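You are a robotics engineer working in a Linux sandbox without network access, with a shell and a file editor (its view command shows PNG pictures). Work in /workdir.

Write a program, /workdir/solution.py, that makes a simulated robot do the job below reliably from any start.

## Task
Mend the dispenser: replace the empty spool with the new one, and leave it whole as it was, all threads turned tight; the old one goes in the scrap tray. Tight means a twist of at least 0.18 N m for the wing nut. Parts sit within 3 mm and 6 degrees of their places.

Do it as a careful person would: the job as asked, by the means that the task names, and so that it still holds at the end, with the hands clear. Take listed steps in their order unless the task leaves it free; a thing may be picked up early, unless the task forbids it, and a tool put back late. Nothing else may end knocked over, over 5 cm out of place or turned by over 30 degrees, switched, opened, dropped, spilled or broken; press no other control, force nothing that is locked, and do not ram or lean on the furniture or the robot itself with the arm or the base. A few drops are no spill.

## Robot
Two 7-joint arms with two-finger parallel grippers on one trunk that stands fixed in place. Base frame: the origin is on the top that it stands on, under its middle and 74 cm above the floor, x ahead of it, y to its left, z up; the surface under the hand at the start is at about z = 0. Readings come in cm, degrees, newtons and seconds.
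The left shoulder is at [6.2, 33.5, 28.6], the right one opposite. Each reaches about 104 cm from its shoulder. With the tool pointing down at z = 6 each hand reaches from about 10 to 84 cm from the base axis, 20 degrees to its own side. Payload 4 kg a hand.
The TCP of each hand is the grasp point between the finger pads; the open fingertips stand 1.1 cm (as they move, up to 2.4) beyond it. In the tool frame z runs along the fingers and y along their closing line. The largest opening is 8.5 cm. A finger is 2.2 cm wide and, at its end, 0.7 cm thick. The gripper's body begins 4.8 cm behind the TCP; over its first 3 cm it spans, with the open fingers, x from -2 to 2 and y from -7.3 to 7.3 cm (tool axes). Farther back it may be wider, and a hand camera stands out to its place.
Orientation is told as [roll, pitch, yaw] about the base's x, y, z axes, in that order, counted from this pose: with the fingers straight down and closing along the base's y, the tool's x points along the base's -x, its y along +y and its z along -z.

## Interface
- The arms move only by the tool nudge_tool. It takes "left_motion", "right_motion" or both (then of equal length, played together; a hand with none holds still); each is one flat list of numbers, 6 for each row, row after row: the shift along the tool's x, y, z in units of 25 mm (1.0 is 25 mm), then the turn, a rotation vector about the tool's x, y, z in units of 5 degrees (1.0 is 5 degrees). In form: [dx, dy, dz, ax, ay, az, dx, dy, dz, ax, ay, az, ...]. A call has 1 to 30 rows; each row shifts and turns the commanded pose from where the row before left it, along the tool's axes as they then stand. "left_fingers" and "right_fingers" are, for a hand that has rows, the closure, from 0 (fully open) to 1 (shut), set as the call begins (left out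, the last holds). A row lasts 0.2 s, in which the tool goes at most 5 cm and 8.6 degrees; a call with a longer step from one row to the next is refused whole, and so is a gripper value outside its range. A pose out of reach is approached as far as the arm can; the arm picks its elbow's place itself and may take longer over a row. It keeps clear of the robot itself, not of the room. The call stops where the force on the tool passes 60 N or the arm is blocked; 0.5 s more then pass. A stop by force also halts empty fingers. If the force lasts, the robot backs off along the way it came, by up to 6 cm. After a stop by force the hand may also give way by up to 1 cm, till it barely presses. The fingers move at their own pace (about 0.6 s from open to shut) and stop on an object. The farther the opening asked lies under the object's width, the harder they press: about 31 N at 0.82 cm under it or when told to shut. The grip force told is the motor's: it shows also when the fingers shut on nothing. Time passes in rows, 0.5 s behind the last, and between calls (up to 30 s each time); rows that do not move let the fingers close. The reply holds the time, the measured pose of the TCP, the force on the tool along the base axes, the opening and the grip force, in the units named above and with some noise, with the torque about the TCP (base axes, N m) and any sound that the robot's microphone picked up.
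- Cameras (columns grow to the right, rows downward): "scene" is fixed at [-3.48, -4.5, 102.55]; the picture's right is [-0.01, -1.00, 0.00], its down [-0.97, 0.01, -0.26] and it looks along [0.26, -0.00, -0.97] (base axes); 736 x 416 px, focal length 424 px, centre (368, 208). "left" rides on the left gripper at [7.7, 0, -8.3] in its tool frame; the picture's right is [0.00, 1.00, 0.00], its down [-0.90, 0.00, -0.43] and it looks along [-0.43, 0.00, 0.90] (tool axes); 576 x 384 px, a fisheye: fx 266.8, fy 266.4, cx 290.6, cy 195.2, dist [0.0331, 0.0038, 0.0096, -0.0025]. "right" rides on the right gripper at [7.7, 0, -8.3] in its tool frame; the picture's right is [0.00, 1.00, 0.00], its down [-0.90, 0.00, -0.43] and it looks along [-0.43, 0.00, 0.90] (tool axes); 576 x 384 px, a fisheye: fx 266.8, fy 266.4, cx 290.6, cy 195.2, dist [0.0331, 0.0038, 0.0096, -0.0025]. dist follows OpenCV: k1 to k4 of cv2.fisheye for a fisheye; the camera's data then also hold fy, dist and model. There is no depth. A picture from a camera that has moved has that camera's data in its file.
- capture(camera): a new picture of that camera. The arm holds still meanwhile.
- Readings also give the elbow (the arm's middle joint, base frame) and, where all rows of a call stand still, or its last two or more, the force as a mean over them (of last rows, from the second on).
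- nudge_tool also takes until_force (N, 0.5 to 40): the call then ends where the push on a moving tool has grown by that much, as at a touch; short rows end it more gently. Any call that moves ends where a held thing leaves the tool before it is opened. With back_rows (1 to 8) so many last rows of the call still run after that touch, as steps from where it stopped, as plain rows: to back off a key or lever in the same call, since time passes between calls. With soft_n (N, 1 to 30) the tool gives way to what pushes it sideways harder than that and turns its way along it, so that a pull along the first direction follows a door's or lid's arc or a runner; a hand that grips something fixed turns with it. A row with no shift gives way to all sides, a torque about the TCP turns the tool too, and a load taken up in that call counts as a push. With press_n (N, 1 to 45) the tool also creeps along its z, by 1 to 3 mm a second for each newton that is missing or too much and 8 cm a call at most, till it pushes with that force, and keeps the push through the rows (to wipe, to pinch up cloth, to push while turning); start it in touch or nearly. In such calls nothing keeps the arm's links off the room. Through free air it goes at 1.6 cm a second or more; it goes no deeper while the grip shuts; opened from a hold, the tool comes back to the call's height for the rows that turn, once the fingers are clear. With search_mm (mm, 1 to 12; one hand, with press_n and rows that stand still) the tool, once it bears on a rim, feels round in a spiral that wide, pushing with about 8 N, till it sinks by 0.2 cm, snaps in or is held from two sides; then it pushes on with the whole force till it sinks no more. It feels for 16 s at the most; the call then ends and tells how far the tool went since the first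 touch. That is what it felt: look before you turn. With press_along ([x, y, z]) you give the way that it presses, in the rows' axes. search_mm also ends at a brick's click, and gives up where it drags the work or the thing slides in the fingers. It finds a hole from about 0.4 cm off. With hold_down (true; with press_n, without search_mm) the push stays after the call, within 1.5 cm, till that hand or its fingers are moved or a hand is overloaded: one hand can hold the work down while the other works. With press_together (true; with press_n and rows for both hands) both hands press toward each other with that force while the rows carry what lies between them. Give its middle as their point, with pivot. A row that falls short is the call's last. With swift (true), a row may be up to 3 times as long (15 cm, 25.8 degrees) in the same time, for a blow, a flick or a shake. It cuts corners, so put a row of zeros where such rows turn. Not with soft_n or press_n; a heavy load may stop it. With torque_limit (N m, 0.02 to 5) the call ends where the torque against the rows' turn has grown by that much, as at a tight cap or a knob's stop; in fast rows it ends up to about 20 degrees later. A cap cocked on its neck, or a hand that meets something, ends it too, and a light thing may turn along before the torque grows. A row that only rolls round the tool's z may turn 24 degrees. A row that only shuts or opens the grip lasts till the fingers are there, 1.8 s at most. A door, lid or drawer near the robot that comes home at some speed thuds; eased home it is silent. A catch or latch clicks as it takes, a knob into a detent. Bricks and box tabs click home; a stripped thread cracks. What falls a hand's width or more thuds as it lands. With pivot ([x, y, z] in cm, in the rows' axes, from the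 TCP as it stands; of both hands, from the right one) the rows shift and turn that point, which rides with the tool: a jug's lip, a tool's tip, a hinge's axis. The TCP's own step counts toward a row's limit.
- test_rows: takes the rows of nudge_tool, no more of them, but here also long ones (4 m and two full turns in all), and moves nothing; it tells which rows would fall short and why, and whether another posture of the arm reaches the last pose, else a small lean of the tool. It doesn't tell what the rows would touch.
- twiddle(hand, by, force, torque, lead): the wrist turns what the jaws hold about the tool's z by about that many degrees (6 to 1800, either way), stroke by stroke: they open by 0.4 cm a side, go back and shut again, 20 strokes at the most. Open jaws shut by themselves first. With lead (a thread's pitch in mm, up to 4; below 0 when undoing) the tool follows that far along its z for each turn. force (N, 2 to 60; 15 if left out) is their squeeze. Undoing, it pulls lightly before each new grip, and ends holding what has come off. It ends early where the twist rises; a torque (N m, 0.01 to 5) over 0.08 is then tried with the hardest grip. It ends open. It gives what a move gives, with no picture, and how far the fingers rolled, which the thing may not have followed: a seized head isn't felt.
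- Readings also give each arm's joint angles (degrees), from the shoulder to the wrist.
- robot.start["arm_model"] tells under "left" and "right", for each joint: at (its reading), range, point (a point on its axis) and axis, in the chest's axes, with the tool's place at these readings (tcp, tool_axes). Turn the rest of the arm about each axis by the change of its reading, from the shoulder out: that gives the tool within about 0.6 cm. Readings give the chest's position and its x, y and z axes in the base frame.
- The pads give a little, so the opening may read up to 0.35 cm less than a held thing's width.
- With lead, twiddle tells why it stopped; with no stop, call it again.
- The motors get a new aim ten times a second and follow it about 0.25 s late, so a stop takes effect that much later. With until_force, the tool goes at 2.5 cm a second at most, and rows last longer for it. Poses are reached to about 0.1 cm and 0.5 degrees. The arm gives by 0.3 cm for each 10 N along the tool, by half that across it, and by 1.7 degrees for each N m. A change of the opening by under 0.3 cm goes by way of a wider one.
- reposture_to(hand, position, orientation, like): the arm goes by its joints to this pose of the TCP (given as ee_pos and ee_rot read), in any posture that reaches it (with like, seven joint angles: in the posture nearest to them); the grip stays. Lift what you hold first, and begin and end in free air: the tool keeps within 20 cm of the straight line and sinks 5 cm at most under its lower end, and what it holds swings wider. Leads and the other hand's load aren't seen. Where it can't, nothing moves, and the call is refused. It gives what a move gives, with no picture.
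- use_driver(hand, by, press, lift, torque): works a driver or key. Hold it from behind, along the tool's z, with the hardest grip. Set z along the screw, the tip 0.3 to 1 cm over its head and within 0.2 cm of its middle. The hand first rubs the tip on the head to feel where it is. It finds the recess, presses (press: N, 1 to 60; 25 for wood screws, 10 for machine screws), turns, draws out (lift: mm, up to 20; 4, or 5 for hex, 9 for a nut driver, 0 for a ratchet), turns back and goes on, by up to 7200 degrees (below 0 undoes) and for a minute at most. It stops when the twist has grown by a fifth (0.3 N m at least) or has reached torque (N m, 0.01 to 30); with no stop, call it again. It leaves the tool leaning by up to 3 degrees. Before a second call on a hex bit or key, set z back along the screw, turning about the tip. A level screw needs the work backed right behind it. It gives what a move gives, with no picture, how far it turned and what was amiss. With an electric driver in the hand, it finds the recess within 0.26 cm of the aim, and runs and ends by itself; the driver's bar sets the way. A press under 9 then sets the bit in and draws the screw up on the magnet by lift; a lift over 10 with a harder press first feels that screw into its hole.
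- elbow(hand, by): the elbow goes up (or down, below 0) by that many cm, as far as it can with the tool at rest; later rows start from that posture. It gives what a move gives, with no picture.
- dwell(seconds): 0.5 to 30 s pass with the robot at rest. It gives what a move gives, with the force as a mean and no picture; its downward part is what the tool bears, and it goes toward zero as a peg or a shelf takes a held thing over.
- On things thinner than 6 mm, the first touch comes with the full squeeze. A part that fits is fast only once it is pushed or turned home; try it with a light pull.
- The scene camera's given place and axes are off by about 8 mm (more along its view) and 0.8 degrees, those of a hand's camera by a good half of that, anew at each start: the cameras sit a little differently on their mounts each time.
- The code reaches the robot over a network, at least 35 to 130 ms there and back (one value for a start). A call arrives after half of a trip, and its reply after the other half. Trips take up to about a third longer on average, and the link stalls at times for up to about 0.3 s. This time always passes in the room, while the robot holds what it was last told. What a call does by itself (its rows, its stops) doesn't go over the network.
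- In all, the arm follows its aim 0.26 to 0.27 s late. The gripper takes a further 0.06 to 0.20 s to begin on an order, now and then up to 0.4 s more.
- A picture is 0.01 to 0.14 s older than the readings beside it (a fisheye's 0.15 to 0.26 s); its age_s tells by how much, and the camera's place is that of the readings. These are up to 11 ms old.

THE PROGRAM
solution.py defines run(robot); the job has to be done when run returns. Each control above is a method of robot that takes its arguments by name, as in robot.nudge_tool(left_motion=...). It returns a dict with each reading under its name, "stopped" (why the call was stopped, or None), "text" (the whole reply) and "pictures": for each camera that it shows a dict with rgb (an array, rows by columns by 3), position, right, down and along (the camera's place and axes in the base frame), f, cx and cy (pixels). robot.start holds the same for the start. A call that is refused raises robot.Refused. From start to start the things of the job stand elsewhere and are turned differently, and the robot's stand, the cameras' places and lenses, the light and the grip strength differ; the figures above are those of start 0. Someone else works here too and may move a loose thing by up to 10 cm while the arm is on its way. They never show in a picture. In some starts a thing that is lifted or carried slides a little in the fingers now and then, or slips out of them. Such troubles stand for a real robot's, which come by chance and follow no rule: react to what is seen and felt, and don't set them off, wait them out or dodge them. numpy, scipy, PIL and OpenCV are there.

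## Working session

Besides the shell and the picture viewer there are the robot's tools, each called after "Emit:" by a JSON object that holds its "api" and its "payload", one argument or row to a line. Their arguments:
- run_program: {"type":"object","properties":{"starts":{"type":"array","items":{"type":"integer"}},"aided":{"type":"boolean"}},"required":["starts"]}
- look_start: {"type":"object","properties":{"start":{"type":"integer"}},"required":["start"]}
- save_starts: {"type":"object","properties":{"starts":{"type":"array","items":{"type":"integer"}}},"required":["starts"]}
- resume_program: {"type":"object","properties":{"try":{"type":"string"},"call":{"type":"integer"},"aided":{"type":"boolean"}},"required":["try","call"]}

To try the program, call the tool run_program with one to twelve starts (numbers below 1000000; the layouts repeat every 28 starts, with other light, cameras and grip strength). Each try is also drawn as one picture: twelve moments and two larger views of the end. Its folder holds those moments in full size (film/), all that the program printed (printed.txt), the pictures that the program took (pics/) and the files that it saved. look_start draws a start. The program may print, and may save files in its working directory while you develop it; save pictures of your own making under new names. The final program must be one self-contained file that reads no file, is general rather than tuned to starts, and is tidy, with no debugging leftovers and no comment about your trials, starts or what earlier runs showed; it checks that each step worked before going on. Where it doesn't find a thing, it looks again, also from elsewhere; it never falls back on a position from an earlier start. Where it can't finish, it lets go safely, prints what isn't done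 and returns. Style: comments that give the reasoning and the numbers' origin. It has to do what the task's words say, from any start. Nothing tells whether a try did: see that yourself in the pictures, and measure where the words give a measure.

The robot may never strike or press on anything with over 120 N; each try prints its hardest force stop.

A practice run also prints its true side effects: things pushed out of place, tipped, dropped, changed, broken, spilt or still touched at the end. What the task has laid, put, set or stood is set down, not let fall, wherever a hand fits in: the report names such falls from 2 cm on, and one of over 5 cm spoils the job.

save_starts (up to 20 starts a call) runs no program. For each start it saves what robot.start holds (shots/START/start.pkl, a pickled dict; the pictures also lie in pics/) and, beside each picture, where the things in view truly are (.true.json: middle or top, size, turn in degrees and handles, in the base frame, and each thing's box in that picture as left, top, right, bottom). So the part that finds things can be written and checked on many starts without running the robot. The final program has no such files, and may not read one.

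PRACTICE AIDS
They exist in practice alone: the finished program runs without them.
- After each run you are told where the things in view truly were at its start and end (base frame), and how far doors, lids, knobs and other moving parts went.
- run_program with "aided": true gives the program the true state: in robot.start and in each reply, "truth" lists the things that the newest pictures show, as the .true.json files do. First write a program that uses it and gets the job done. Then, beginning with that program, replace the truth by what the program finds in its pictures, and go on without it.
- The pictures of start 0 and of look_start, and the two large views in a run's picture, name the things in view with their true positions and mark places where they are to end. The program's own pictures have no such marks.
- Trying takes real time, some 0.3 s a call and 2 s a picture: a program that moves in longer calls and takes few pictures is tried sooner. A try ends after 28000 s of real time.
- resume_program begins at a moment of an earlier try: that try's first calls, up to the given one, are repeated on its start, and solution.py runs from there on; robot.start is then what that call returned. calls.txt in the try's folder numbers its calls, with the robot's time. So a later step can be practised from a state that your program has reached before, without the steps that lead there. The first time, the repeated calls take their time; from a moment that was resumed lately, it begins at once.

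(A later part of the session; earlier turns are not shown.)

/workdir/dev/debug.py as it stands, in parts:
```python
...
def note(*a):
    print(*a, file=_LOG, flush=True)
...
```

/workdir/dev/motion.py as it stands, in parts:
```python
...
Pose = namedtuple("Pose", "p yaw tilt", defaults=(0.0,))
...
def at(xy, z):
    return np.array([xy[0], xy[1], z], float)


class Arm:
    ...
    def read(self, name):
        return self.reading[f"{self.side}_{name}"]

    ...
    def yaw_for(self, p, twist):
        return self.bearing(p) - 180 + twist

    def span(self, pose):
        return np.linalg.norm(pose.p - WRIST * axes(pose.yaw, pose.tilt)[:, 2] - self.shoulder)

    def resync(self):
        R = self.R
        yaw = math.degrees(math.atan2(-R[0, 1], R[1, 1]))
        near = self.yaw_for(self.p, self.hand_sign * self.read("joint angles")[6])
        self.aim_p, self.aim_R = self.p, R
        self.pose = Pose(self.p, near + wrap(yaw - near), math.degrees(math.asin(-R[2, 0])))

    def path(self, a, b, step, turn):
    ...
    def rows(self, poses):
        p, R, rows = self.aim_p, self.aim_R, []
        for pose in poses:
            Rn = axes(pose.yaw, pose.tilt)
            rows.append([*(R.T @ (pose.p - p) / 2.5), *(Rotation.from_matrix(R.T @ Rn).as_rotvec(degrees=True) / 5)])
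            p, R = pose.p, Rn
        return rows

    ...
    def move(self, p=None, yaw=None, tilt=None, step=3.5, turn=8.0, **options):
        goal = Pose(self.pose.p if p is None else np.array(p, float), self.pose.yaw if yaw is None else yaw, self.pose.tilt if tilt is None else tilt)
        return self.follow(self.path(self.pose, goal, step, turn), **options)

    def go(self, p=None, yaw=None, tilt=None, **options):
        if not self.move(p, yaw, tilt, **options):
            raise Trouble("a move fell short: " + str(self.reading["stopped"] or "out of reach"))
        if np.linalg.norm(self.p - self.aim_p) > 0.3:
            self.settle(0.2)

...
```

View /tmp/m.png

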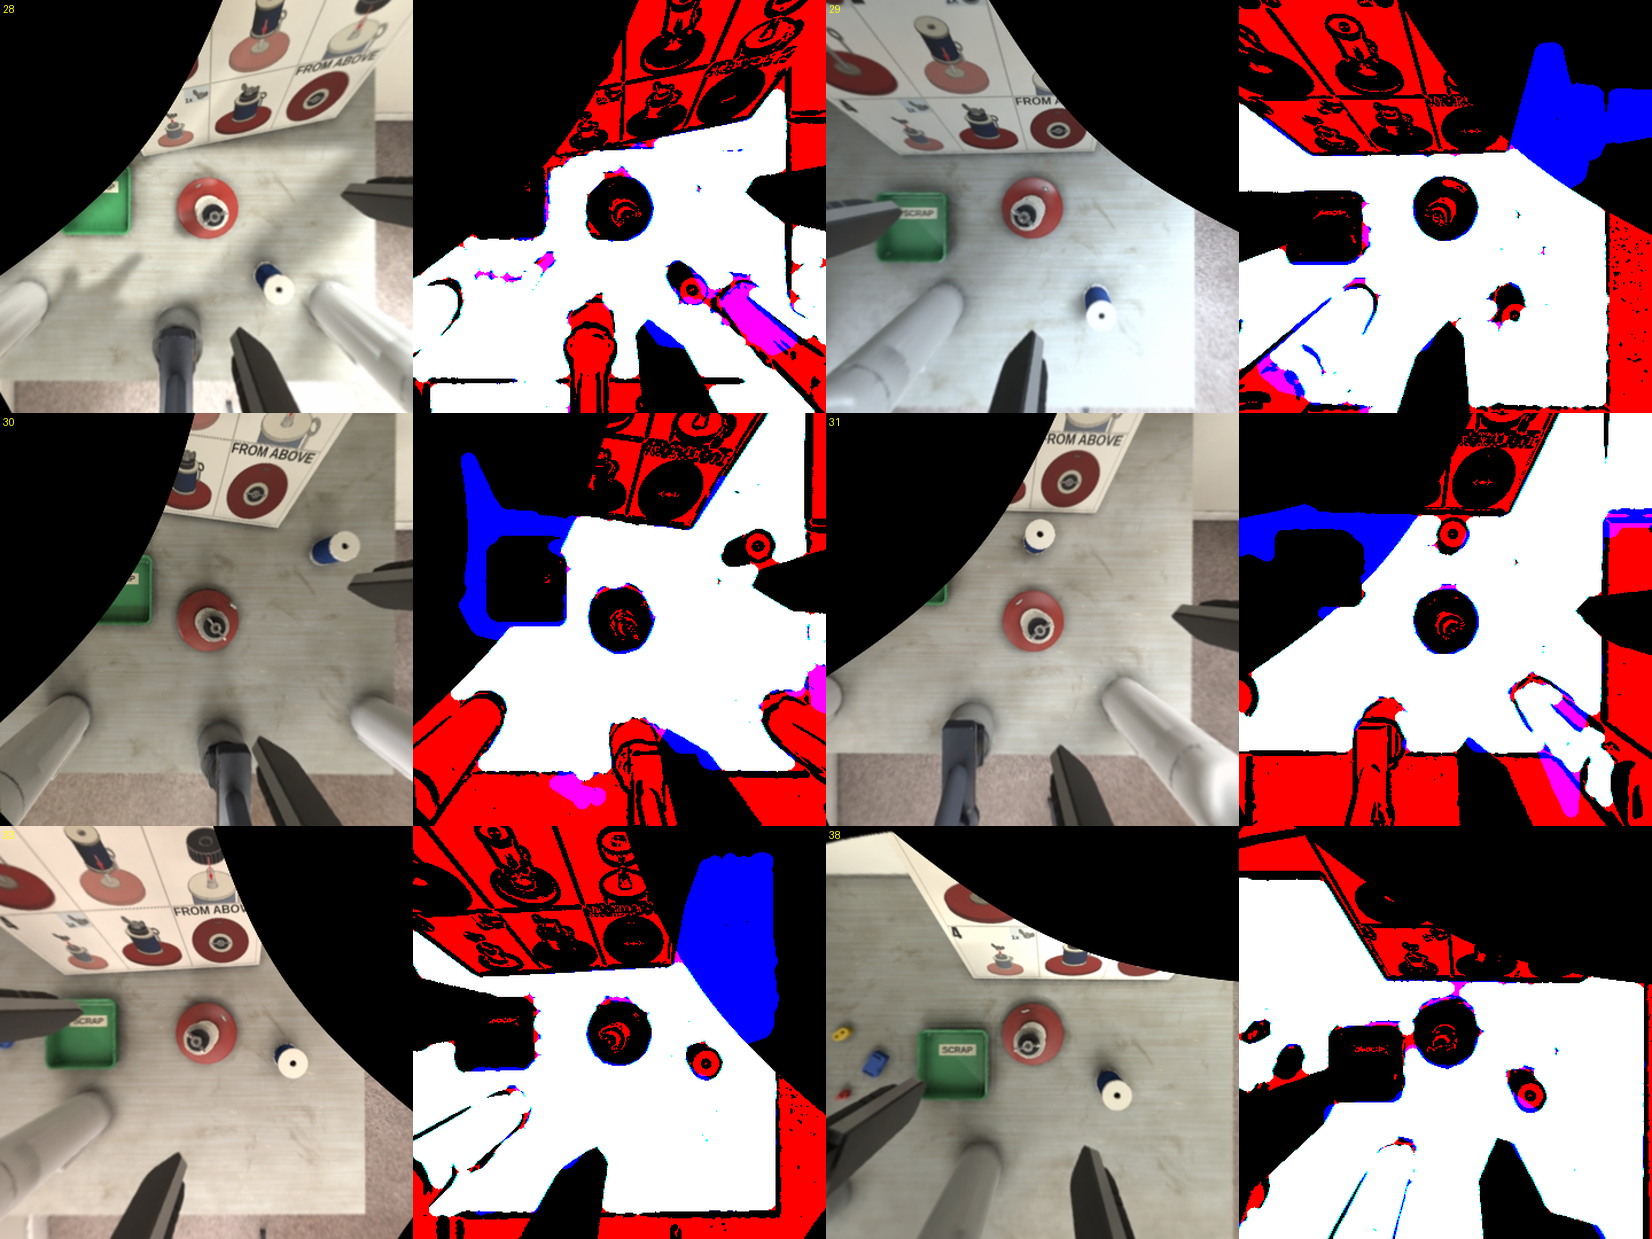

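```bash
cd /workdir && for r in runs/013_* runs/015_*; do echo -n "${r##*_} T:$(grep -o 'T([^)]*)' $r/log.txt | sort -u | wc -l) S:$(sed '/new grip\|new over/q' $r/log.txt | sed '/over new/q' | grep -o 'S([^)]*)' | sort -u | wc -l); "; done; echo; grep "^R" runs/014_start4/log.txt | cut -c1-120 | head -9; grep press_n runs/014_start4/log.txt | cut -c1-100 | sed -n '1p;2p;5p;10p;16p'
cat > dev/e13.py <<'E'
def run(robot):
    a = Arm(robot, 'right', robot.start); l = Arm(robot, 'left', robot.start)
    l.go(at(l.p, 38)); l.go(at((24, 64), 38), l.yaw_for((24, 64), 0))
    a.go(at(a.p, 38)); a.go(yaw=a.yaw_for(a.p, 0))
    P = np.array([30, -10.0])
    a.go(at(P, 20), a.yaw_for(P, 0), 0, gap=5.6)
    first = True
    for tw in (-120, -90, -45, 0, 45, 90, 120):
        o = []
        for t in (-60, -45, -30, 30, 45, 60):
            g = Pose(at(P, 20), a.yaw_for(P, tw), t)
            poses = a.path(a.pose, g, 12, 25) + [Pose(at(P, 4), g.yaw, t)]
            r = robot.test_rows(right_motion=[float(v) for row in a.rows(poses) for v in row])
            if first or (tw, t) == (0, 30): note({k: v for k, v in r.items() if k != 'truth'}); first = False
            o.append(f"{t}: span {a.span(poses[-1]):.0f} {r['text'][:95]}")
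        note(tw, *o, sep='\n   ')
    for tw, t in ((0, 45), (0, 60), (-60, -60), (-60, -75)):
        a.go(at(P, 20)); a.move(at(P, 16), a.yaw_for(P, tw), t)
        a.move(at(P, 9)); a.move(at(P, 0), step=0.4, until_force=4); note('touch', tw, t, a.p, a.read('torque'), a.force, a.read('elbow'), a.read('joint angles'))
        a.resync()
        robot.capture(camera='scene')
E
cat dev/motion.py dev/debug.py dev/e13.py > solution.py
```

```text
start0 T:1 S:1; start1 T:1 S:1; start10 T:1 S:1; start12 T:1 S:1; start15 T:1 S:1; start2 T:1 S:1; start3 T:1 S:1; start5 T:1 S:1; start6 T:1 S:1; start9 T:1 S:1; start28 T:1 S:1; start29 T:1 S:1; start30 T:1 S:1; start31 T:1 S:1; start32 T:1 S:1; start33 T:1 S:1; start34 T:1 S:1; start36 T:1 S:1; start37 T:1 S:2; start38 T:1 S:1; start39 T:1 S:2; start40 T:1 S:1; 
R strip hand -0 nut 0.0 foot 0.0 [-0.01, -0.01, 0.03] 1.75 35.3 [1.2, 0.7, 0.3]  
R strip hand -10 nut -6.0 foot 0.0 [0.19, 0.06] 1.75 34.4 [0.8, -3.4, 13.7]  
R strip hand -20 nut -13.0 foot 0.0 [0.3, 0.19] 1.75 34.9 [0.1, -6.1, 27.5]  
R strip hand -29 nut -23.0 foot 0.0 [0.41, 0.38] 1.75 34.8 [-1.3, -9.2, 38.9]  
R strip hand -39 nut -30.0 foot 0.0 [0.47, 0.5] 1.75 35.1 [-0.3, -11.7, 39.3]  
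R strip hand -49 nut -34.0 foot 0.0 [0.38, 0.3] 1.81 34.4 [-0.7, -10.6, 40.8]  
R strip hand -60 nut -34.0 foot 0.0 [0.44, 0.43] 1.76 34.8 [0.5, -11.0, 39.4]  
R strip hand -69 nut -42.0 foot 0.0 [0.54, 0.51] 1.82 35.3 [0.5, -12.6, 40.9]  
R strip hand -79 nut -51.0 foot 0.0 [0.55, 0.5] 1.82 35.2 [0.7, -12.3, 38.9]  
17 r n1 {'press_n': 40} p 24.84 2.85 11.67 e 0.04 0.05 -0.13 r 0.3 0.2 -132.6 F 0.8 -3.6 14.1 T -0.1
19 r n1 {'press_n': 40} p 24.90 2.86 11.51 e 0.06 0.01 -0.16 r 0.1 0.2 -142.4 F -0.5 -7.9 28.1 T -0.
25 r n1 {'press_n': 40} p 25.01 2.79 11.49 e 0.05 -0.03 -0.01 r 0.0 0.3 -172.2 F 1.1 -10.5 40.0 T -0
34 r n1 {'press_n': 40} p 24.86 2.75 11.47 e -0.06 0.01 -0.04 r 0.0 0.1 138.3 F -2.0 -11.8 41.3 T -0
45 r n1 {'press_n': 40} p 24.76 2.80 11.47 e 0.00 0.01 0.00 r 0.0 -0.1 79.0 F -3.2 -11.1 40.6 T -0.3
```

Emit:
{"api": "run_program", "payload": {
  "starts": [4],
  "aided": true
}}

```text
start 4: the program crashed; ended at 15 s after 11 calls; force stops 0; side effects: none; picture: runs/017_start4/film.png
truly, at the start (base frame, cm): dispenser foot middle [24.8, 2.8, 4.9], turned -123.0 degrees; spool middle [29.7, -13.2, 2.9], turned 98.0 degrees; brake disc middle [24.8, 2.8, 8.5], turned -123.0 degrees; wing nut middle [24.8, 2.8, 10.2], turned -123.0 degrees; empty spool middle [24.8, 2.8, 5.0], turned -123.0 degrees; scrap tray top [33.5, 22.0, 0.4], turned -90.0 degrees; leaflet middle [60.9, 0.1, 13.3], turned -86.0 degrees; strap buckle middle [33.0, 39.5, 0.7], turned -30.0 degrees; scrap tray middle [33.5, 22.0, 1.3], turned -90.0 degrees; two-hole stopper middle [39.5, 46.5, 0.7], turned -55.0 degrees; ball stopper middle [26.5, 46.0, 1.1], turned -90.0 degrees
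truly, at the end (base frame, cm): dispenser foot middle [24.8, 2.8, 4.9], turned -123.0 degrees; spool middle [29.7, -13.2, 2.9], turned 98.0 degrees; brake disc middle [24.8, 2.8, 8.5], turned -123.0 degrees; wing nut middle [24.8, 2.8, 10.2], turned -123.0 degrees; empty spool middle [24.8, 2.8, 5.0], turned -123.0 degrees; scrap tray top [33.5, 22.0, 0.4], turned -90.0 degrees; leaflet middle [60.9, 0.1, 13.3], turned -86.0 degrees; scrap tray middle [33.5, 22.0, 1.3], turned -90.0 degrees; sample case middle [30.5, 63.0, 1.1], turned -90.0 degrees; wheel stopper middle [26.5, 79.5, 0.7], turned 60.0 degrees; ball stopper middle [26.5, 46.0, 1.1], turned -90.0 degrees; case lid middle [46.5, 63.0, 2.5], turned -88.0 degrees; two-hole stopper middle [39.5, 46.5, 0.7], turned -55.0 degrees
Traceback (most recent call last):
  File "solution.py", line 197, in run
    note(tw, *o, sep='\n   ')
    ~~~~^^^^^^^^^^^^^^^^^^^^^
TypeError: note() got an unexpected keyword argument 'sep'
```

```bash
cd /workdir && for s in 37 39; do grep -n -B3 "S([^)]*)" runs/015_start$s/log.txt | sed -n '2,9p' | cut -c1-330 | sed 's/ e [-0-9. ]* r/ r/; s/ T [-0-9. ]* gap/ gap/'; done; grep -o "N([^)]*)" runs/014_start4/log.txt | tr '\n' ' ' | cut -c1-300; sed -i "s/note(tw, \*o, sep='\\\\n   ')/note(tw, '\\\\n   '.join(o))/; s/P = np.array(\[30, -10.0\])/P = np.array([36, -30.0])/" dev/e13.py; grep -n "note(tw\|P = " dev/e13.py; cat dev/motion.py dev/debug.py dev/e13.py > solution.py
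```

```text
--
190-## bare
191-   pic 31 bare 
192-246 r n7 g8.0  p 38.90 -11.50 20.38 r -0.2 -0.1 -146.7 F -0.9 -0.4 0.6 gap 8.05 0N q3,4,7 -53 104 -24 
193:248 r n5  p 38.87 -11.25 11.13 r -0.1 0.1 -146.7 F 0.2 0.0 -0.6 gap 8.05 0N q3,4,7 -44 112 -32 S(36.6 -20.0 2.9 y2 t0)
--
197-251 r n8  p 36.74 -20.31 5.95 r -0.2 0.2 -146.7 F 0.4 -0.2 0.1 gap 8.05 0N q3,4,7 -38 126 -31 
198-252 r n2  p 36.54 -20.05 5.96 r -0.1 0.1 -146.7 F -0.4 0.4 -0.1 gap 8.05 0N q3,4,7 -38 126 -31 
--
177-## bare
178-   pic 31 bare 
179-241 r n6 g8.0  p 36.42 -16.51 20.12 r -0.3 -0.2 -150.8 F -1.3 -0.7 -0.5 gap 8.07 0N q3,4,7 -60 112 -25 
180:243 r n5  p 36.23 -16.38 11.00 r -0.2 -0.2 -150.8 F 0.7 0.2 0.4 gap 8.07 0N q3,4,7 -50 120 -36 S(30.7 -12.9 2.9 y65 t0)
--
182-   pic 32 over new 
183-245 r n6  p 30.74 -12.92 5.93 r -0.2 -0.2 -150.8 F 0.2 -0.6 0.2 gap 8.07 0N q3,4,7 -40 128 -54 
N(24.8 2.8 10.2 y-123 t0) N(24.8 2.8 10.2 y-129 t0) N(24.8 2.8 10.2 y-136 t0) N(24.8 2.8 10.2 y-146 t0) N(24.8 2.8 10.2 y-153 t0) N(24.8 2.8 10.2 y-156 t0) N(24.8 2.8 10.2 y-157 t0) N(24.8 2.8 10.2 y-165 t0) N(24.8 2.8 10.2 y-174 t0) N(24.8 2.8 10.2 y178 t0) N(24.8 2.8 10.2 y170 t0) N(24.8 2.8 10.2 
5:    P = np.array([36, -30.0])
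16:        note(tw, '\n   '.join(o))
```

Emit:
{"api": "run_program", "payload": {
  "starts": [4],
  "aided": true
}}

```text
start 4: the program ran to its end; ended at 53 s after 67 calls; force stops 0; side effects: full spool is still touched; picture: runs/018_start4/film.png
truly, at the start (base frame, cm): dispenser foot middle [24.8, 2.8, 4.9], turned -123.0 degrees; spool middle [29.7, -13.2, 2.9], turned 98.0 degrees; brake disc middle [24.8, 2.8, 8.5], turned -123.0 degrees; wing nut middle [24.8, 2.8, 10.2], turned -123.0 degrees; empty spool middle [24.8, 2.8, 5.0], turned -123.0 degrees; scrap tray top [33.5, 22.0, 0.4], turned -90.0 degrees; leaflet middle [60.9, 0.1, 13.3], turned -86.0 degrees; strap buckle middle [33.0, 39.5, 0.7], turned -30.0 degrees; scrap tray middle [33.5, 22.0, 1.3], turned -90.0 degrees; two-hole stopper middle [39.5, 46.5, 0.7], turned -55.0 degrees; ball stopper middle [26.5, 46.0, 1.1], turned -90.0 degrees
truly, at the end (base frame, cm): dispenser foot middle [24.8, 2.8, 4.9], turned -123.0 degrees; spool middle [29.7, -13.2, 2.9], turned 98.0 degrees; brake disc middle [24.8, 2.8, 8.5], turned -123.0 degrees; wing nut middle [24.8, 2.8, 10.2], turned -123.0 degrees; empty spool middle [24.8, 2.8, 5.0], turned -123.0 degrees; scrap tray top [33.5, 22.0, 0.4], turned -90.0 degrees; sample case middle [30.5, 63.0, 1.1], turned -90.0 degrees; leaflet middle [60.9, 0.1, 13.3], turned -86.0 degrees; wheel stopper middle [26.5, 79.5, 0.7], turned 60.0 degrees; ball stopper middle [26.5, 46.0, 1.1], turned -90.0 degrees; case lid middle [46.5, 63.0, 2.5], turned -88.0 degrees; two-hole stopper middle [39.5, 46.5, 0.7], turned -55.0 degrees
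```

```bash
cd /workdir && sed -n '6,200p' runs/018_start4/log.txt | cut -c1-250 | sed 's/ e [-0-9. ]* r/ r/'
```

```text
{'stopped': None, 'text': 'every row is in reach', 'every row is in reach': '', 'pictures': {}}
-120 -60: span 50 every row is in reach
   -45: span 45 every row is in reach
   -30: span 40 every row is in reach
   30: span 26 every row is in reach
   45: span 27 every row is in reach
   60: span 30 every row is in reach
-90 -60: span 41 every row is in reach
   -45: span 37 every row is in reach
   -30: span 34 every row is in reach
   30: span 34 every row is in reach
   45: span 37 every row is in reach
   60: span 41 every row is in reach
-45 -60: span 24 right hand would fall short: row 2, 3, 4 (row 2: joint 4 at its end (1 is at the shoulder); sho
   -45: span 21 right hand would fall short: row 4 (row 4: joint 4 at its end (1 is at the shoulder); short by 
   -30: span 22 right hand would fall short: row 4 (row 4: joint 4 at its end (1 is at the shoulder); short by 
   30: span 43 every row is in reach
   45: span 48 every row is in reach
   60: span 53 every row is in reach
{'stopped': None, 'text': 'every row is in reach', 'every row is in reach': '', 'pictures': {}}
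0 -60: span 10 right hand would fall short: row 2, 3, 4 (row 2: joint 4 at its end (1 is at the shoulder); sho
   -45: span 9 right hand would fall short: row 2, 3 (row 2: joint 4 at its end (1 is at the shoulder); short 
   -30: span 15 right hand would fall short: row 3 (row 3: joint 4 at its end (1 is at the shoulder); short by 
   30: span 46 every row is in reach
   45: span 52 every row is in reach
   60: span 58 every row is in reach
45 -60: span 24 right hand would fall short: row 2, 3, 4 (row 2: joint 4 at its end (1 is at the shoulder); sho
   -45: span 21 right hand would fall short: row 4 (row 4: joint 4 at its end (1 is at the shoulder); short by 
   -30: span 22 right hand would fall short: row 4 (row 4: joint 4 at its end (1 is at the shoulder); short by 
   30: span 43 every row is in reach
   45: span 48 every row is in reach
   60: span 53 every row is in reach
90 -60: span 41 every row is in reach
   -45: span 37 every row is in reach
   -30: span 34 every row is in reach
   30: span 34 every row is in reach
   45: span 37 every row is in reach
   60: span 41 every row is in reach
120 -60: span 50 every row is in reach
   -45: span 45 every row is in reach
   -30: span 40 every row is in reach
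   30: span 26 every row is in reach
   45: span 27 every row is in reach
   60: span 30 every row is in reach
17 r n1  p 36.01 -29.93 20.04 r 0.1 -0.2 -174.4 F -1.1 -0.1 0.2 T 0.01 -0.01 0.01 gap 5.62 0N q3,4,7 1 120 0 
19 r n6  p 35.99 -30.06 16.07 r -0.2 -45.1 -174.3 F 0.2 -0.3 -0.4 T 0.00 0.01 -0.01 gap 5.6 0N q3,4,7 2 89 1 
20 r n2  p 35.94 -30.20 8.90 r -0.3 -45.2 -174.2 F 0.1 0.3 -0.2 T 0.00 0.01 0.01 gap 5.6 0N q3,4,7 2 91 1 
25 r n23 {'until_force': 4} p 35.99 -29.93 2.18 r -0.2 -45.1 -174.3 F 0.1 1.0 0.9 T 0.00 -0.02 0.02 gap 5.63 0N q3,4,7 2 91 1  stopped in row 19 (right hand): the force on the tool changed by as much as was asked; the commanded pose
touch 0 45 [ 35.99 -29.93   2.18] [0.0, -0.02, 0.02] [0.1 1.  0.9] [41.31, -30.0, 50.68] [6.4, 58.0, 1.5, 90.6, -1.0, 76.5, 1.2]
26 r n6  p 35.94 -30.07 19.92 r 0.4 -44.7 -174.7 F -0.4 -0.6 0.3 T 0.01 0.04 0.01 gap 5.63 0N q3,4,7 2 88 1 
27 r n2  p 36.02 -29.92 16.04 r 0.5 -59.7 -174.8 F 0.2 0.4 0.3 T -0.01 0.01 0.01 gap 5.59 0N q3,4,7 2 80 1 
28 r n2  p 36.04 -30.07 9.02 r 0.0 -60.3 -174.3 F -0.7 0.5 -0.4 T -0.03 0.04 0.01 gap 5.64 0N q3,4,7 2 79 1 
32 r n23 {'until_force': 4} p 36.07 -30.00 3.30 r 0.0 -59.9 -174.3 F 0.3 0.1 -0.3 T -0.01 -0.02 -0.03 gap 5.61 0N q3,4,7 2 77 1  stopped in row 16 (right hand): the force on the tool changed by as much as was asked; the commanded pos
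touch 0 60 [ 36.07 -30.     3.3 ] [-0.01, -0.02, -0.03] [ 0.3  0.1 -0.3] [44.84, -29.31, 44.5] [6.4, 67.7, 1.6, 77.3, -0.8, 95.0, 1.1]
34 r n5  p 35.84 -30.12 20.08 r 0.0 -60.0 -174.3 F -0.5 0.4 -0.4 T 0.01 0.02 0.04 gap 5.63 0N q3,4,7 1 79 1 
40 r n17  p 35.85 -30.15 16.07 r -0.2 60.2 125.6 F 0.2 0.4 0.2 T -0.02 0.01 0.02 gap 5.58 0N q3,4,7 28 138 -163 
42 r n2  p 35.76 -29.92 9.06 r -0.3 60.1 125.6 F 0.2 0.5 0.7 T 0.00 0.02 -0.04 gap 5.65 0N q3,4,7 31 138 -172 
46 r n23 {'until_force': 4} p 35.91 -30.09 1.93 r -0.2 60.2 125.7 F 0.9 1.1 1.6 T 0.01 -0.02 -0.01 gap 5.6 0N q3,4,7 44 135 -151  stopped in row 20 (right hand): the force on the tool changed by as much as was asked; the commanded 
touch -60 -60 [ 35.91 -30.09   1.93] [0.01, -0.02, -0.01] [0.9 1.1 1.6] [4.16, 7.73, 38.84] [93.7, 75.0, 43.9, 134.6, 30.4, 15.1, -150.8]
48 r n6  p 36.12 -30.05 19.88 r -0.2 59.8 125.6 F -0.4 1.0 -0.3 T 0.01 0.04 0.00 gap 5.6 0N q3,4,7 60 137 -135 
49 r n2  p 36.08 -30.05 16.07 r 0.0 74.9 125.7 F -1.1 -0.7 -0.2 T -0.02 0.04 -0.01 gap 5.6 0N q3,4,7 53 135 -146 
50 r n2  p 36.15 -30.24 8.85 r 0.1 75.2 125.7 F -0.7 0.5 0.5 T -0.01 -0.02 0.04 gap 5.6 0N q3,4,7 46 132 -150 
53 r n23 {'until_force': 4} p 36.01 -29.91 4.57 r 0.0 74.8 125.7 F 0.4 -0.1 -0.2 T 0.03 -0.06 -0.02 gap 5.64 0N q3,4,7 42 128 -153  stopped in row 13 (right hand): the force on the tool changed by as much as was asked; the commanded 
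touch -60 -75 [ 36.01 -29.91   4.57] [0.03, -0.06, -0.02] [ 0.4 -0.1 -0.2] [0.17, 8.45, 34.02] [98.9, 82.0, 41.9, 128.2, 27.0, 30.7, -153.4]
```

```bash
cd /workdir && ls -la . dev runs | head -120 && cat dev/head.py dev/v1.py
```

```text
.:
total 40
drwxr-xr-x  7 agent agent 4096 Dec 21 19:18 .
drwxr-xr-x 22 root  root  4096 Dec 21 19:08 ..
drwxr-xr-x  2 agent agent 4096 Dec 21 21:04 dev
drwxr-xr-x  2 agent agent 4096 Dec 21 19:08 pics
drwxr-xr-x 48 agent agent 4096 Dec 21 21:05 runs
drwxr-xr-x 42 agent agent 4096 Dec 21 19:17 shots
-rw-r--r--  1 agent agent 8671 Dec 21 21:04 solution.py
drwxr-xr-x  3 agent agent 4096 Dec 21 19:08 start0

dev:
total 124
drwxr-xr-x 2 agent agent 4096 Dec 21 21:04 .
drwxr-xr-x 7 agent agent 4096 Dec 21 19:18 ..
-rw-r--r-- 1 agent agent 2851 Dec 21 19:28 base.py
-rw-r--r-- 1 agent agent 1778 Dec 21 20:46 debug.py
-rw-r--r-- 1 agent agent  807 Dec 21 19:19 e1.py
-rw-r--r-- 1 agent agent 1677 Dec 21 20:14 e10.py
-rw-r--r-- 1 agent agent 4195 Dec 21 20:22 e11.py
-rw-r--r-- 1 agent agent 1376 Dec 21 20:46 e12.py
-rw-r--r-- 1 agent agent 1208 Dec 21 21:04 e13.py
-rw-r--r-- 1 agent agent  638 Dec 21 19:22 e2.py
-rw-r--r-- 1 agent agent 1270 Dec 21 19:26 e3.py
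-rw-r--r-- 1 agent agent 1172 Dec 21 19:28 e4.py
-rw-r--r-- 1 agent agent  791 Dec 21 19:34 e5.py
-rw-r--r-- 1 agent agent 3068 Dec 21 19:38 e6.py
-rw-r--r-- 1 agent agent 3214 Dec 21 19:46 e7.py
-rw-r--r-- 1 agent agent  804 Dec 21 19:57 e8.py
-rw-r--r-- 1 agent agent 1387 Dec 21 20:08 e9.py
-rw-r--r-- 1 agent agent  473 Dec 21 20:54 head.py
-rwxr-xr-x 1 agent agent   50 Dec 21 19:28 last.sh
-rw-r--r-- 1 agent agent  854 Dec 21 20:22 layouts.py
-rw-r--r-- 1 agent agent  735 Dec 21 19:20 mont.py
-rw-r--r-- 1 agent agent 5685 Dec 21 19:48 motion.py
-rw-r--r-- 1 agent agent  848 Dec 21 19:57 sh.py
-rw-r--r-- 1 agent agent 5919 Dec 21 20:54 v0.py
-rw-r--r-- 1 agent agent 9727 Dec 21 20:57 v1.py
-rw-r--r-- 1 agent agent  297 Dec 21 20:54 vt.py

runs:
total 192
drwxr-xr-x 48 agent agent 4096 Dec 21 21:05 .
drwxr-xr-x  7 agent agent 4096 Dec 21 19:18 ..
drwxr-xr-x  4 agent agent 4096 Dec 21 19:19 003_start0
drwxr-xr-x  4 agent agent 4096 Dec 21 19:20 004_start0
drwxr-xr-x  4 agent agent 4096 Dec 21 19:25 005_start0
drwxr-xr-x  4 agent agent 4096 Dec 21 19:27 006_start0
drwxr-xr-x  4 agent agent 4096 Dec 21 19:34 007_start0
drwxr-xr-x  4 agent agent 4096 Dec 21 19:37 008_start0
drwxr-xr-x  4 agent agent 4096 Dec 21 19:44 009_start7
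drwxr-xr-x  4 agent agent 4096 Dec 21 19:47 010_start7
drwxr-xr-x  4 agent agent 4096 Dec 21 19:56 011_start7
drwxr-xr-x  4 agent agent 4096 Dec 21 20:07 012_start7
drwxr-xr-x  4 agent agent 4096 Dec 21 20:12 013_start0
drwxr-xr-x  4 agent agent 4096 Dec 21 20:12 013_start1
drwxr-xr-x  4 agent agent 4096 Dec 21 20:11 013_start10
drwxr-xr-x  4 agent agent 4096 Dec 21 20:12 013_start12
drwxr-xr-x  4 agent agent 4096 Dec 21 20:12 013_start15
drwxr-xr-x  4 agent agent 4096 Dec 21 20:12 013_start2
drwxr-xr-x  4 agent agent 4096 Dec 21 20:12 013_start3
drwxr-xr-x  4 agent agent 4096 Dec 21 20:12 013_start5
drwxr-xr-x  4 agent agent 4096 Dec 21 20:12 013_start6
drwxr-xr-x  4 agent agent 4096 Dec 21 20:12 013_start9
drwxr-xr-x  4 agent agent 4096 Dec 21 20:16 014_start0
drwxr-xr-x  4 agent agent 4096 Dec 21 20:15 014_start1
drwxr-xr-x  4 agent agent 4096 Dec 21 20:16 014_start2
drwxr-xr-x  4 agent agent 4096 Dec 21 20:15 014_start3
drwxr-xr-x  4 agent agent 4096 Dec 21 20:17 014_start4
drwxr-xr-x  4 agent agent 4096 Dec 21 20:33 015_start28
drwxr-xr-x  4 agent agent 4096 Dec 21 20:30 015_start29
drwxr-xr-x  4 agent agent 4096 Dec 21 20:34 015_start30
drwxr-xr-x  4 agent agent 4096 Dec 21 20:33 015_start31
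drwxr-xr-x  4 agent agent 4096 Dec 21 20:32 015_start32
drwxr-xr-x  4 agent agent 4096 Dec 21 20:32 015_start33
drwxr-xr-x  4 agent agent 4096 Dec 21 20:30 015_start34
drwxr-xr-x  4 agent agent 4096 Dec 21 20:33 015_start36
drwxr-xr-x  4 agent agent 4096 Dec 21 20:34 015_start37
drwxr-xr-x  4 agent agent 4096 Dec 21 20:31 015_start38
drwxr-xr-x  4 agent agent 4096 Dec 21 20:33 015_start39
drwxr-xr-x  4 agent agent 4096 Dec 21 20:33 015_start40
drwxr-xr-x  4 agent agent 4096 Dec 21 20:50 016_start121
drwxr-xr-x  4 agent agent 4096 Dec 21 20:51 016_start149
drwxr-xr-x  4 agent agent 4096 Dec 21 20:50 016_start177
drwxr-xr-x  4 agent agent 4096 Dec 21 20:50 016_start37
drwxr-xr-x  4 agent agent 4096 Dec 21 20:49 016_start65
drwxr-xr-x  4 agent agent 4096 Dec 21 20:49 016_start9
drwxr-xr-x  4 agent agent 4096 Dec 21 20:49 016_start93
drwxr-xr-x  4 agent agent 4096 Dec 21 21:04 017_start4
drwxr-xr-x  4 agent agent 4096 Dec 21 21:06 018_start4
import math
from collections import namedtuple
from functools import cached_property

import cv2
import numpy as np
from scipy.optimize import least_squares
from scipy.spatial.transform import Rotation

UP = np.array([0.0, 0.0, 1.0])


def wrap(angle, period=360.0):
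    return (angle + period / 2) % period - period / 2


def at(xy, z):
    return np.array([xy[0], xy[1], z], float)


def turned(vector):
    return Rotation.from_rotvec(vector, degrees=True).as_matrix()

Part = namedtuple("Part", "name drums rings wires spacing height width", defaults=(0.0,))
Body = namedtuple("Body", "part p R", defaults=(np.eye(3),))

WING = [(0.9, 1.03), (1.8, 2.2), (2.1, 2.1), (2.2, 1.5), (1.7, 0.6), (0.9, 0.15)]
WINGS = [((side * a[0], y, a[1]), (side * b[0], y, b[1])) for a, b in zip(WING, WING[1:]) for side in (-1, 1) for y in (-0.17, 0.17)]
FLANGES = [(2.81, 0.15, 0.3), (2.81, 5.5, 5.65)]
BORES = [(0.6, 0.15), (0.6, 5.65)]
RIM = [(7, 7, 2.5), (7, -7, 2.5), (-7, -7, 2.5), (-7, 7, 2.5)]

FOOT = Part("dispenser", [(6.48, 0.55, 1.13)], [], [], 0.5, 9.8)
NEW = Part("new spool", FLANGES + [(2.5, 0.3, 5.5)], BORES, [], 0.4, 5.8, 5.6)
OLD = Part("empty spool", FLANGES + [(1.0, 0.3, 5.5)], BORES, [], 0.4, 5.8, 5.6)
DISC = Part("brake disc", [(1.84, 0.0, 1.1)], [(0.55, 0.0), (0.55, 1.1)], [], 0.25, 1.2, 3.7)
NUT = Part("wing nut", [(0.9, 0.0, 1.03)], [(0.44, 0.0), (0.44, 1.03), (0.9, 1.03)], WINGS, 0.2, 2.2, 1.75)
TRAY = Part("scrap tray", [], [], list(zip(RIM, RIM[1:] + RIM[:1])), 0.7, 2.5)


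def fingertip(gap):
    return float(np.interp(gap, [1.7, 3.6, 5.4, 7.0, 8.5], [2.4, 2.35, 2.05, 1.65, 1.1]))


class View:
    def __init__(self, picture, mount=np.zeros(6)):
        self.picture = picture
        self.rgb = cv2.GaussianBlur(picture["rgb"].astype(np.float32), (0, 0), 0.6)
        self.clear = np.zeros(self.rgb.shape[:2], np.uint8)
        self.clear[3:-3, 3:-3] = 1
        self.remount(mount)

    def remount(self, mount):
        told = np.array([self.picture[name] for name in ("right", "down", "along")], float)
        self.eye = self.picture["position"] + told.T @ mount[:3]
        self.axes = turned(mount[3:]) @ told

    def project(self, points):
        pic = self.picture
        local = (points - self.eye) @ self.axes.T
        off = np.hypot(local[..., 0], local[..., 1]) + 1e-9
        angle = np.minimum(np.arctan2(off, local[..., 2]), 1.4)
        if pic.get("model") == "fisheye":
            radius = angle * np.polyval([*pic["dist"][::-1], 1], angle**2)
        else:
            radius = np.tan(angle)
        scale = [pic["f"], pic.get("fy", pic["f"])]
        return local[..., :2] * (radius / off)[..., None] * scale + [pic["cx"], pic["cy"]]

    def hide(self, points):
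        cv2.fillConvexPoly(self.clear, cv2.convexHull(np.rint(self.project(points)).astype(np.int32)), 0)

    def hide_fingers(self, p, R, gap):
        tip, half = fingertip(gap), gap / 2
        for side in (-1, 1):
            pad = [(1.2, half - 0.05, tip + 0.1), (1.2, half + 0.9, tip + 0.1), (1.2, half + 1.7, tip - 3.8), (1.2, half - 0.05, tip - 3.8)]
            link = [(1.9, half, tip - 3.5), (1.9, half + 2.6, tip - 3.2), (1.9, 7.3, -4.5), (1.9, 7.3, -7), (1.9, min(half, 1.0), -7)]
            for corners in (pad, link):
                self.hide(p + np.array([(x * face, y * side, z) for x, y, z in corners for face in (-1, 1)]) @ R.T)

    @staticmethod
    def sample(image, pixels):
        pixels = pixels.astype(np.float32)
        return cv2.remap(image, pixels[..., 0], pixels[..., 1], cv2.INTER_LINEAR)

    @cached_property
    def shades(self):
        return cv2.transform(self.rgb, np.array([[0.33, 0.33, 0.33], [0.7, -0.7, 0], [0.35, 0.35, -0.7]]))

    @cached_property
    def grain(self):
        gx, gy = (cv2.Sobel(self.shades, cv2.CV_32F, *order) / 8 for order in ((1, 0), (0, 1)))
        xx, xy, yy = (cv2.GaussianBlur(product.sum(2), (0, 0), 0.8) for product in (gx * gx, gx * gy, gy * gy))
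        faint = 2.0 * math.sqrt(np.median(xx + yy)) + 1.5
        return np.dstack([xx - yy, 2 * xy, xx + yy + faint**2]) * (self.clear / (xx + yy + faint**2))[..., None]

    @cached_property
    def tints(self):
        r, g, b = np.moveaxis((self.rgb + 10) / (np.median(self.rgb, axis=(0, 1)) + 10), 2, 0)
        return {"red": r > 1.35 * np.maximum(g, b), "green": g > 1.2 * np.maximum(r, b), "blue": (b > 1.5 * r) & (b > 1.2 * g)}


def outline(body, eye):
    part = body.part
    eye = body.R.T @ (eye - body.p)
    points, ways = [], []

    def line(a, b):
        n = math.ceil(math.dist(a, b) / part.spacing / 1.5)
        ways.append(np.tile(np.subtract(b, a), (n, 1)) / n)
        points.append(a + ways[-1] * (np.arange(n)[:, None] + 0.5))

    def circle(r, z, shown):
        n = max(12, round(2 * np.pi * r / part.spacing))
        angle = np.arange(n) * 2 * np.pi / n
        out = np.column_stack([np.cos(angle), np.sin(angle), 0 * angle])
        out = out[shown(out @ eye > r)]
        points.append(r * out + z * UP)
        ways.append(out[:, [1, 0, 2]] * [-part.spacing, part.spacing, 0])

    for r, low, high in part.drums:
        circle(r, low, lambda side: side != (eye[2] < low))
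        circle(r, high, lambda side: side != (eye[2] > high))
        if math.hypot(*eye[:2]) > r and high - low > part.spacing:
            for sign in (-1, 1):
                angle = math.atan2(eye[1], eye[0]) + sign * math.acos(r / math.hypot(*eye[:2]))
                line(*[(r * math.cos(angle), r * math.sin(angle), z) for z in (low, high)])
    for r, z in part.rings:
        circle(r, z, np.ones_like)
    for a, b in part.wires:
        line(a, b)
    points, ways = np.concatenate(points), np.concatenate(ways)
    ray = eye - points + 1e-9
    nearest = -(points[:, :2] * ray[:, :2]).sum(1) / (ray[:, :2] ** 2).sum(1)
    seen = np.ones(len(points), bool)
    for r, low, high in part.drums:
        enter, leave = np.sort([(z - points[:, 2]) / ray[:, 2] for z in (low + 0.01, high - 0.01)], axis=0)
        enter = np.maximum(enter, 0)
        closest = points + np.clip(nearest, enter, leave)[:, None] * ray
        seen &= (leave < enter) | (np.hypot(closest[:, 0], closest[:, 1]) > r - 0.01)
    return body.p + points[seen] @ body.R.T, ways[seen] @ body.R.T


def drawn(view, body):
    points, ways = outline(body, view.eye)
    pixels = view.project(points)
    along = view.project(points + 0.1 * ways) - pixels
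    length = np.linalg.norm(along, axis=1) + 1e-9
    return points, pixels, along[:, ::-1] * [1, -1] / length[:, None], length / length.sum()


def agreement(grain, normals):
    x, y = normals[..., 0], normals[..., 1]
    return grain[..., 0] * (x * x - y * y) + grain[..., 1] * 2 * x * y


def slide(view, body, half=0.0):
    points, pixels, normals, weight = drawn(view, body)
    per_cm = np.array([view.project(points + step) - pixels for step in np.eye(3)[:2]], np.float32)
    ticks = np.linspace(-half, half, 1 + 2 * math.ceil(half * np.abs(per_cm).max() / 2.0))
    shifts = np.stack(np.meshgrid(ticks, ticks), -1).reshape(-1, 2)
    grain = view.sample(view.grain, pixels + np.tensordot(shifts, per_cm, 1))
    score = agreement(grain, normals) @ weight / np.maximum(grain[..., 2] @ weight, 0.6)
    return float(score.max()), body._replace(p=body.p + at(shifts[score.argmax()], 0))


def edges(view, body, reach):
    points, pixels, normals, weight = drawn(view, body)
    steps = np.arange(-reach - 1, reach + 1.1, 0.5)
    line = pixels[:, None] + normals[:, None] * steps[:, None]
    shades = view.sample(view.shades, line)
    slope = np.linalg.norm(shades[:, 2:] - shades[:, :-2], axis=2)
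    before, peak, after = slope[:, :-2], slope[:, 1:-1], slope[:, 2:]
    steps = steps[2:-2]
    agree = agreement(view.sample(view.grain, line[:, 2:-2]), normals[:, None])
    merit = np.sqrt(peak) * agree * (peak >= before) * (peak > after) * (1 - 0.6 * (steps / reach) ** 2)
    best = np.arange(len(points)), merit.argmax(1)
    offset = steps[best[1]] + 0.25 * (after - before)[best] / ((2 * peak - before - after)[best] + 1e-6)
    good = (merit[best] > 0) & (agree[best] > 0.3)
    return points[good], (pixels + normals * offset[:, None])[good], normals[good], (weight / weight.max() * agree[best])[good]


def fit(views, body, give, frame=np.eye(3), reaches=(3, 2), mount=None):
    """give: expected size of the errors (shift xyz in cm, turn xyz in degrees; in the frame's axes)."""
    give = np.r_[give, np.zeros(6) if mount is None else [0.4, 0.4, 0.6, 0.5, 0.5, 0.5]]
    free = give > 0
    middle = body.p + body.R[:, 2] * body.part.height / 2

    def place(x):
        change = np.zeros(12)
        change[free] = x * give[free]
        if mount is not None:
            mount[:] = change[6:]
            for view in views:
                view.remount(mount)
        turn = turned(frame @ change[3:6])
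        return Body(body.part, middle + frame @ change[:3] + turn @ (body.p - middle), turn @ body.R)

    def misses(x, found, scale):
        now, out = place(x), [0.5 * x]
        for view, (local, pixels, normals, weight) in zip(views, found):
            miss = ((view.project(now.p + local @ now.R.T) - pixels) * normals).sum(1)
            out.append(np.sign(miss) * scale * np.sqrt(weight * np.log1p((miss / scale) ** 2)))
        return np.concatenate(out)

    x = np.zeros(free.sum())
    for reach in reaches:
        now = place(x)
        found = [((points - now.p) @ now.R, *rest) for points, *rest in (edges(view, now, reach) for view in views)]
        x = least_squares(misses, x, args=(found, 0.3 * reach), method="lm", xtol=1e-3, ftol=1e-3).x
    now = place(x)
    return float(np.mean([slide(view, now)[0] for view in views])), now


def share(view, body, tint):
    inside = np.zeros_like(view.clear)
    cv2.fillConvexPoly(inside, cv2.convexHull(np.rint(drawn(view, body)[1]).astype(np.int32)), 1)
    inside &= view.clear
    return view.tints[tint][inside > 0].sum() / max(inside.sum(), 1)


def upright(part, xy, z=0.0, yaw=0.0):
    return Body(part, at(xy, z), turned(yaw * UP))


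def lying(part, xy, z=0.0, yaw=0.0):
    R = turned(yaw * UP) @ turned([90, 0, 0])
    return Body(part, at(xy, z + part.width / 2 - 0.05) - R[:, 2] * part.height / 2, R)
```

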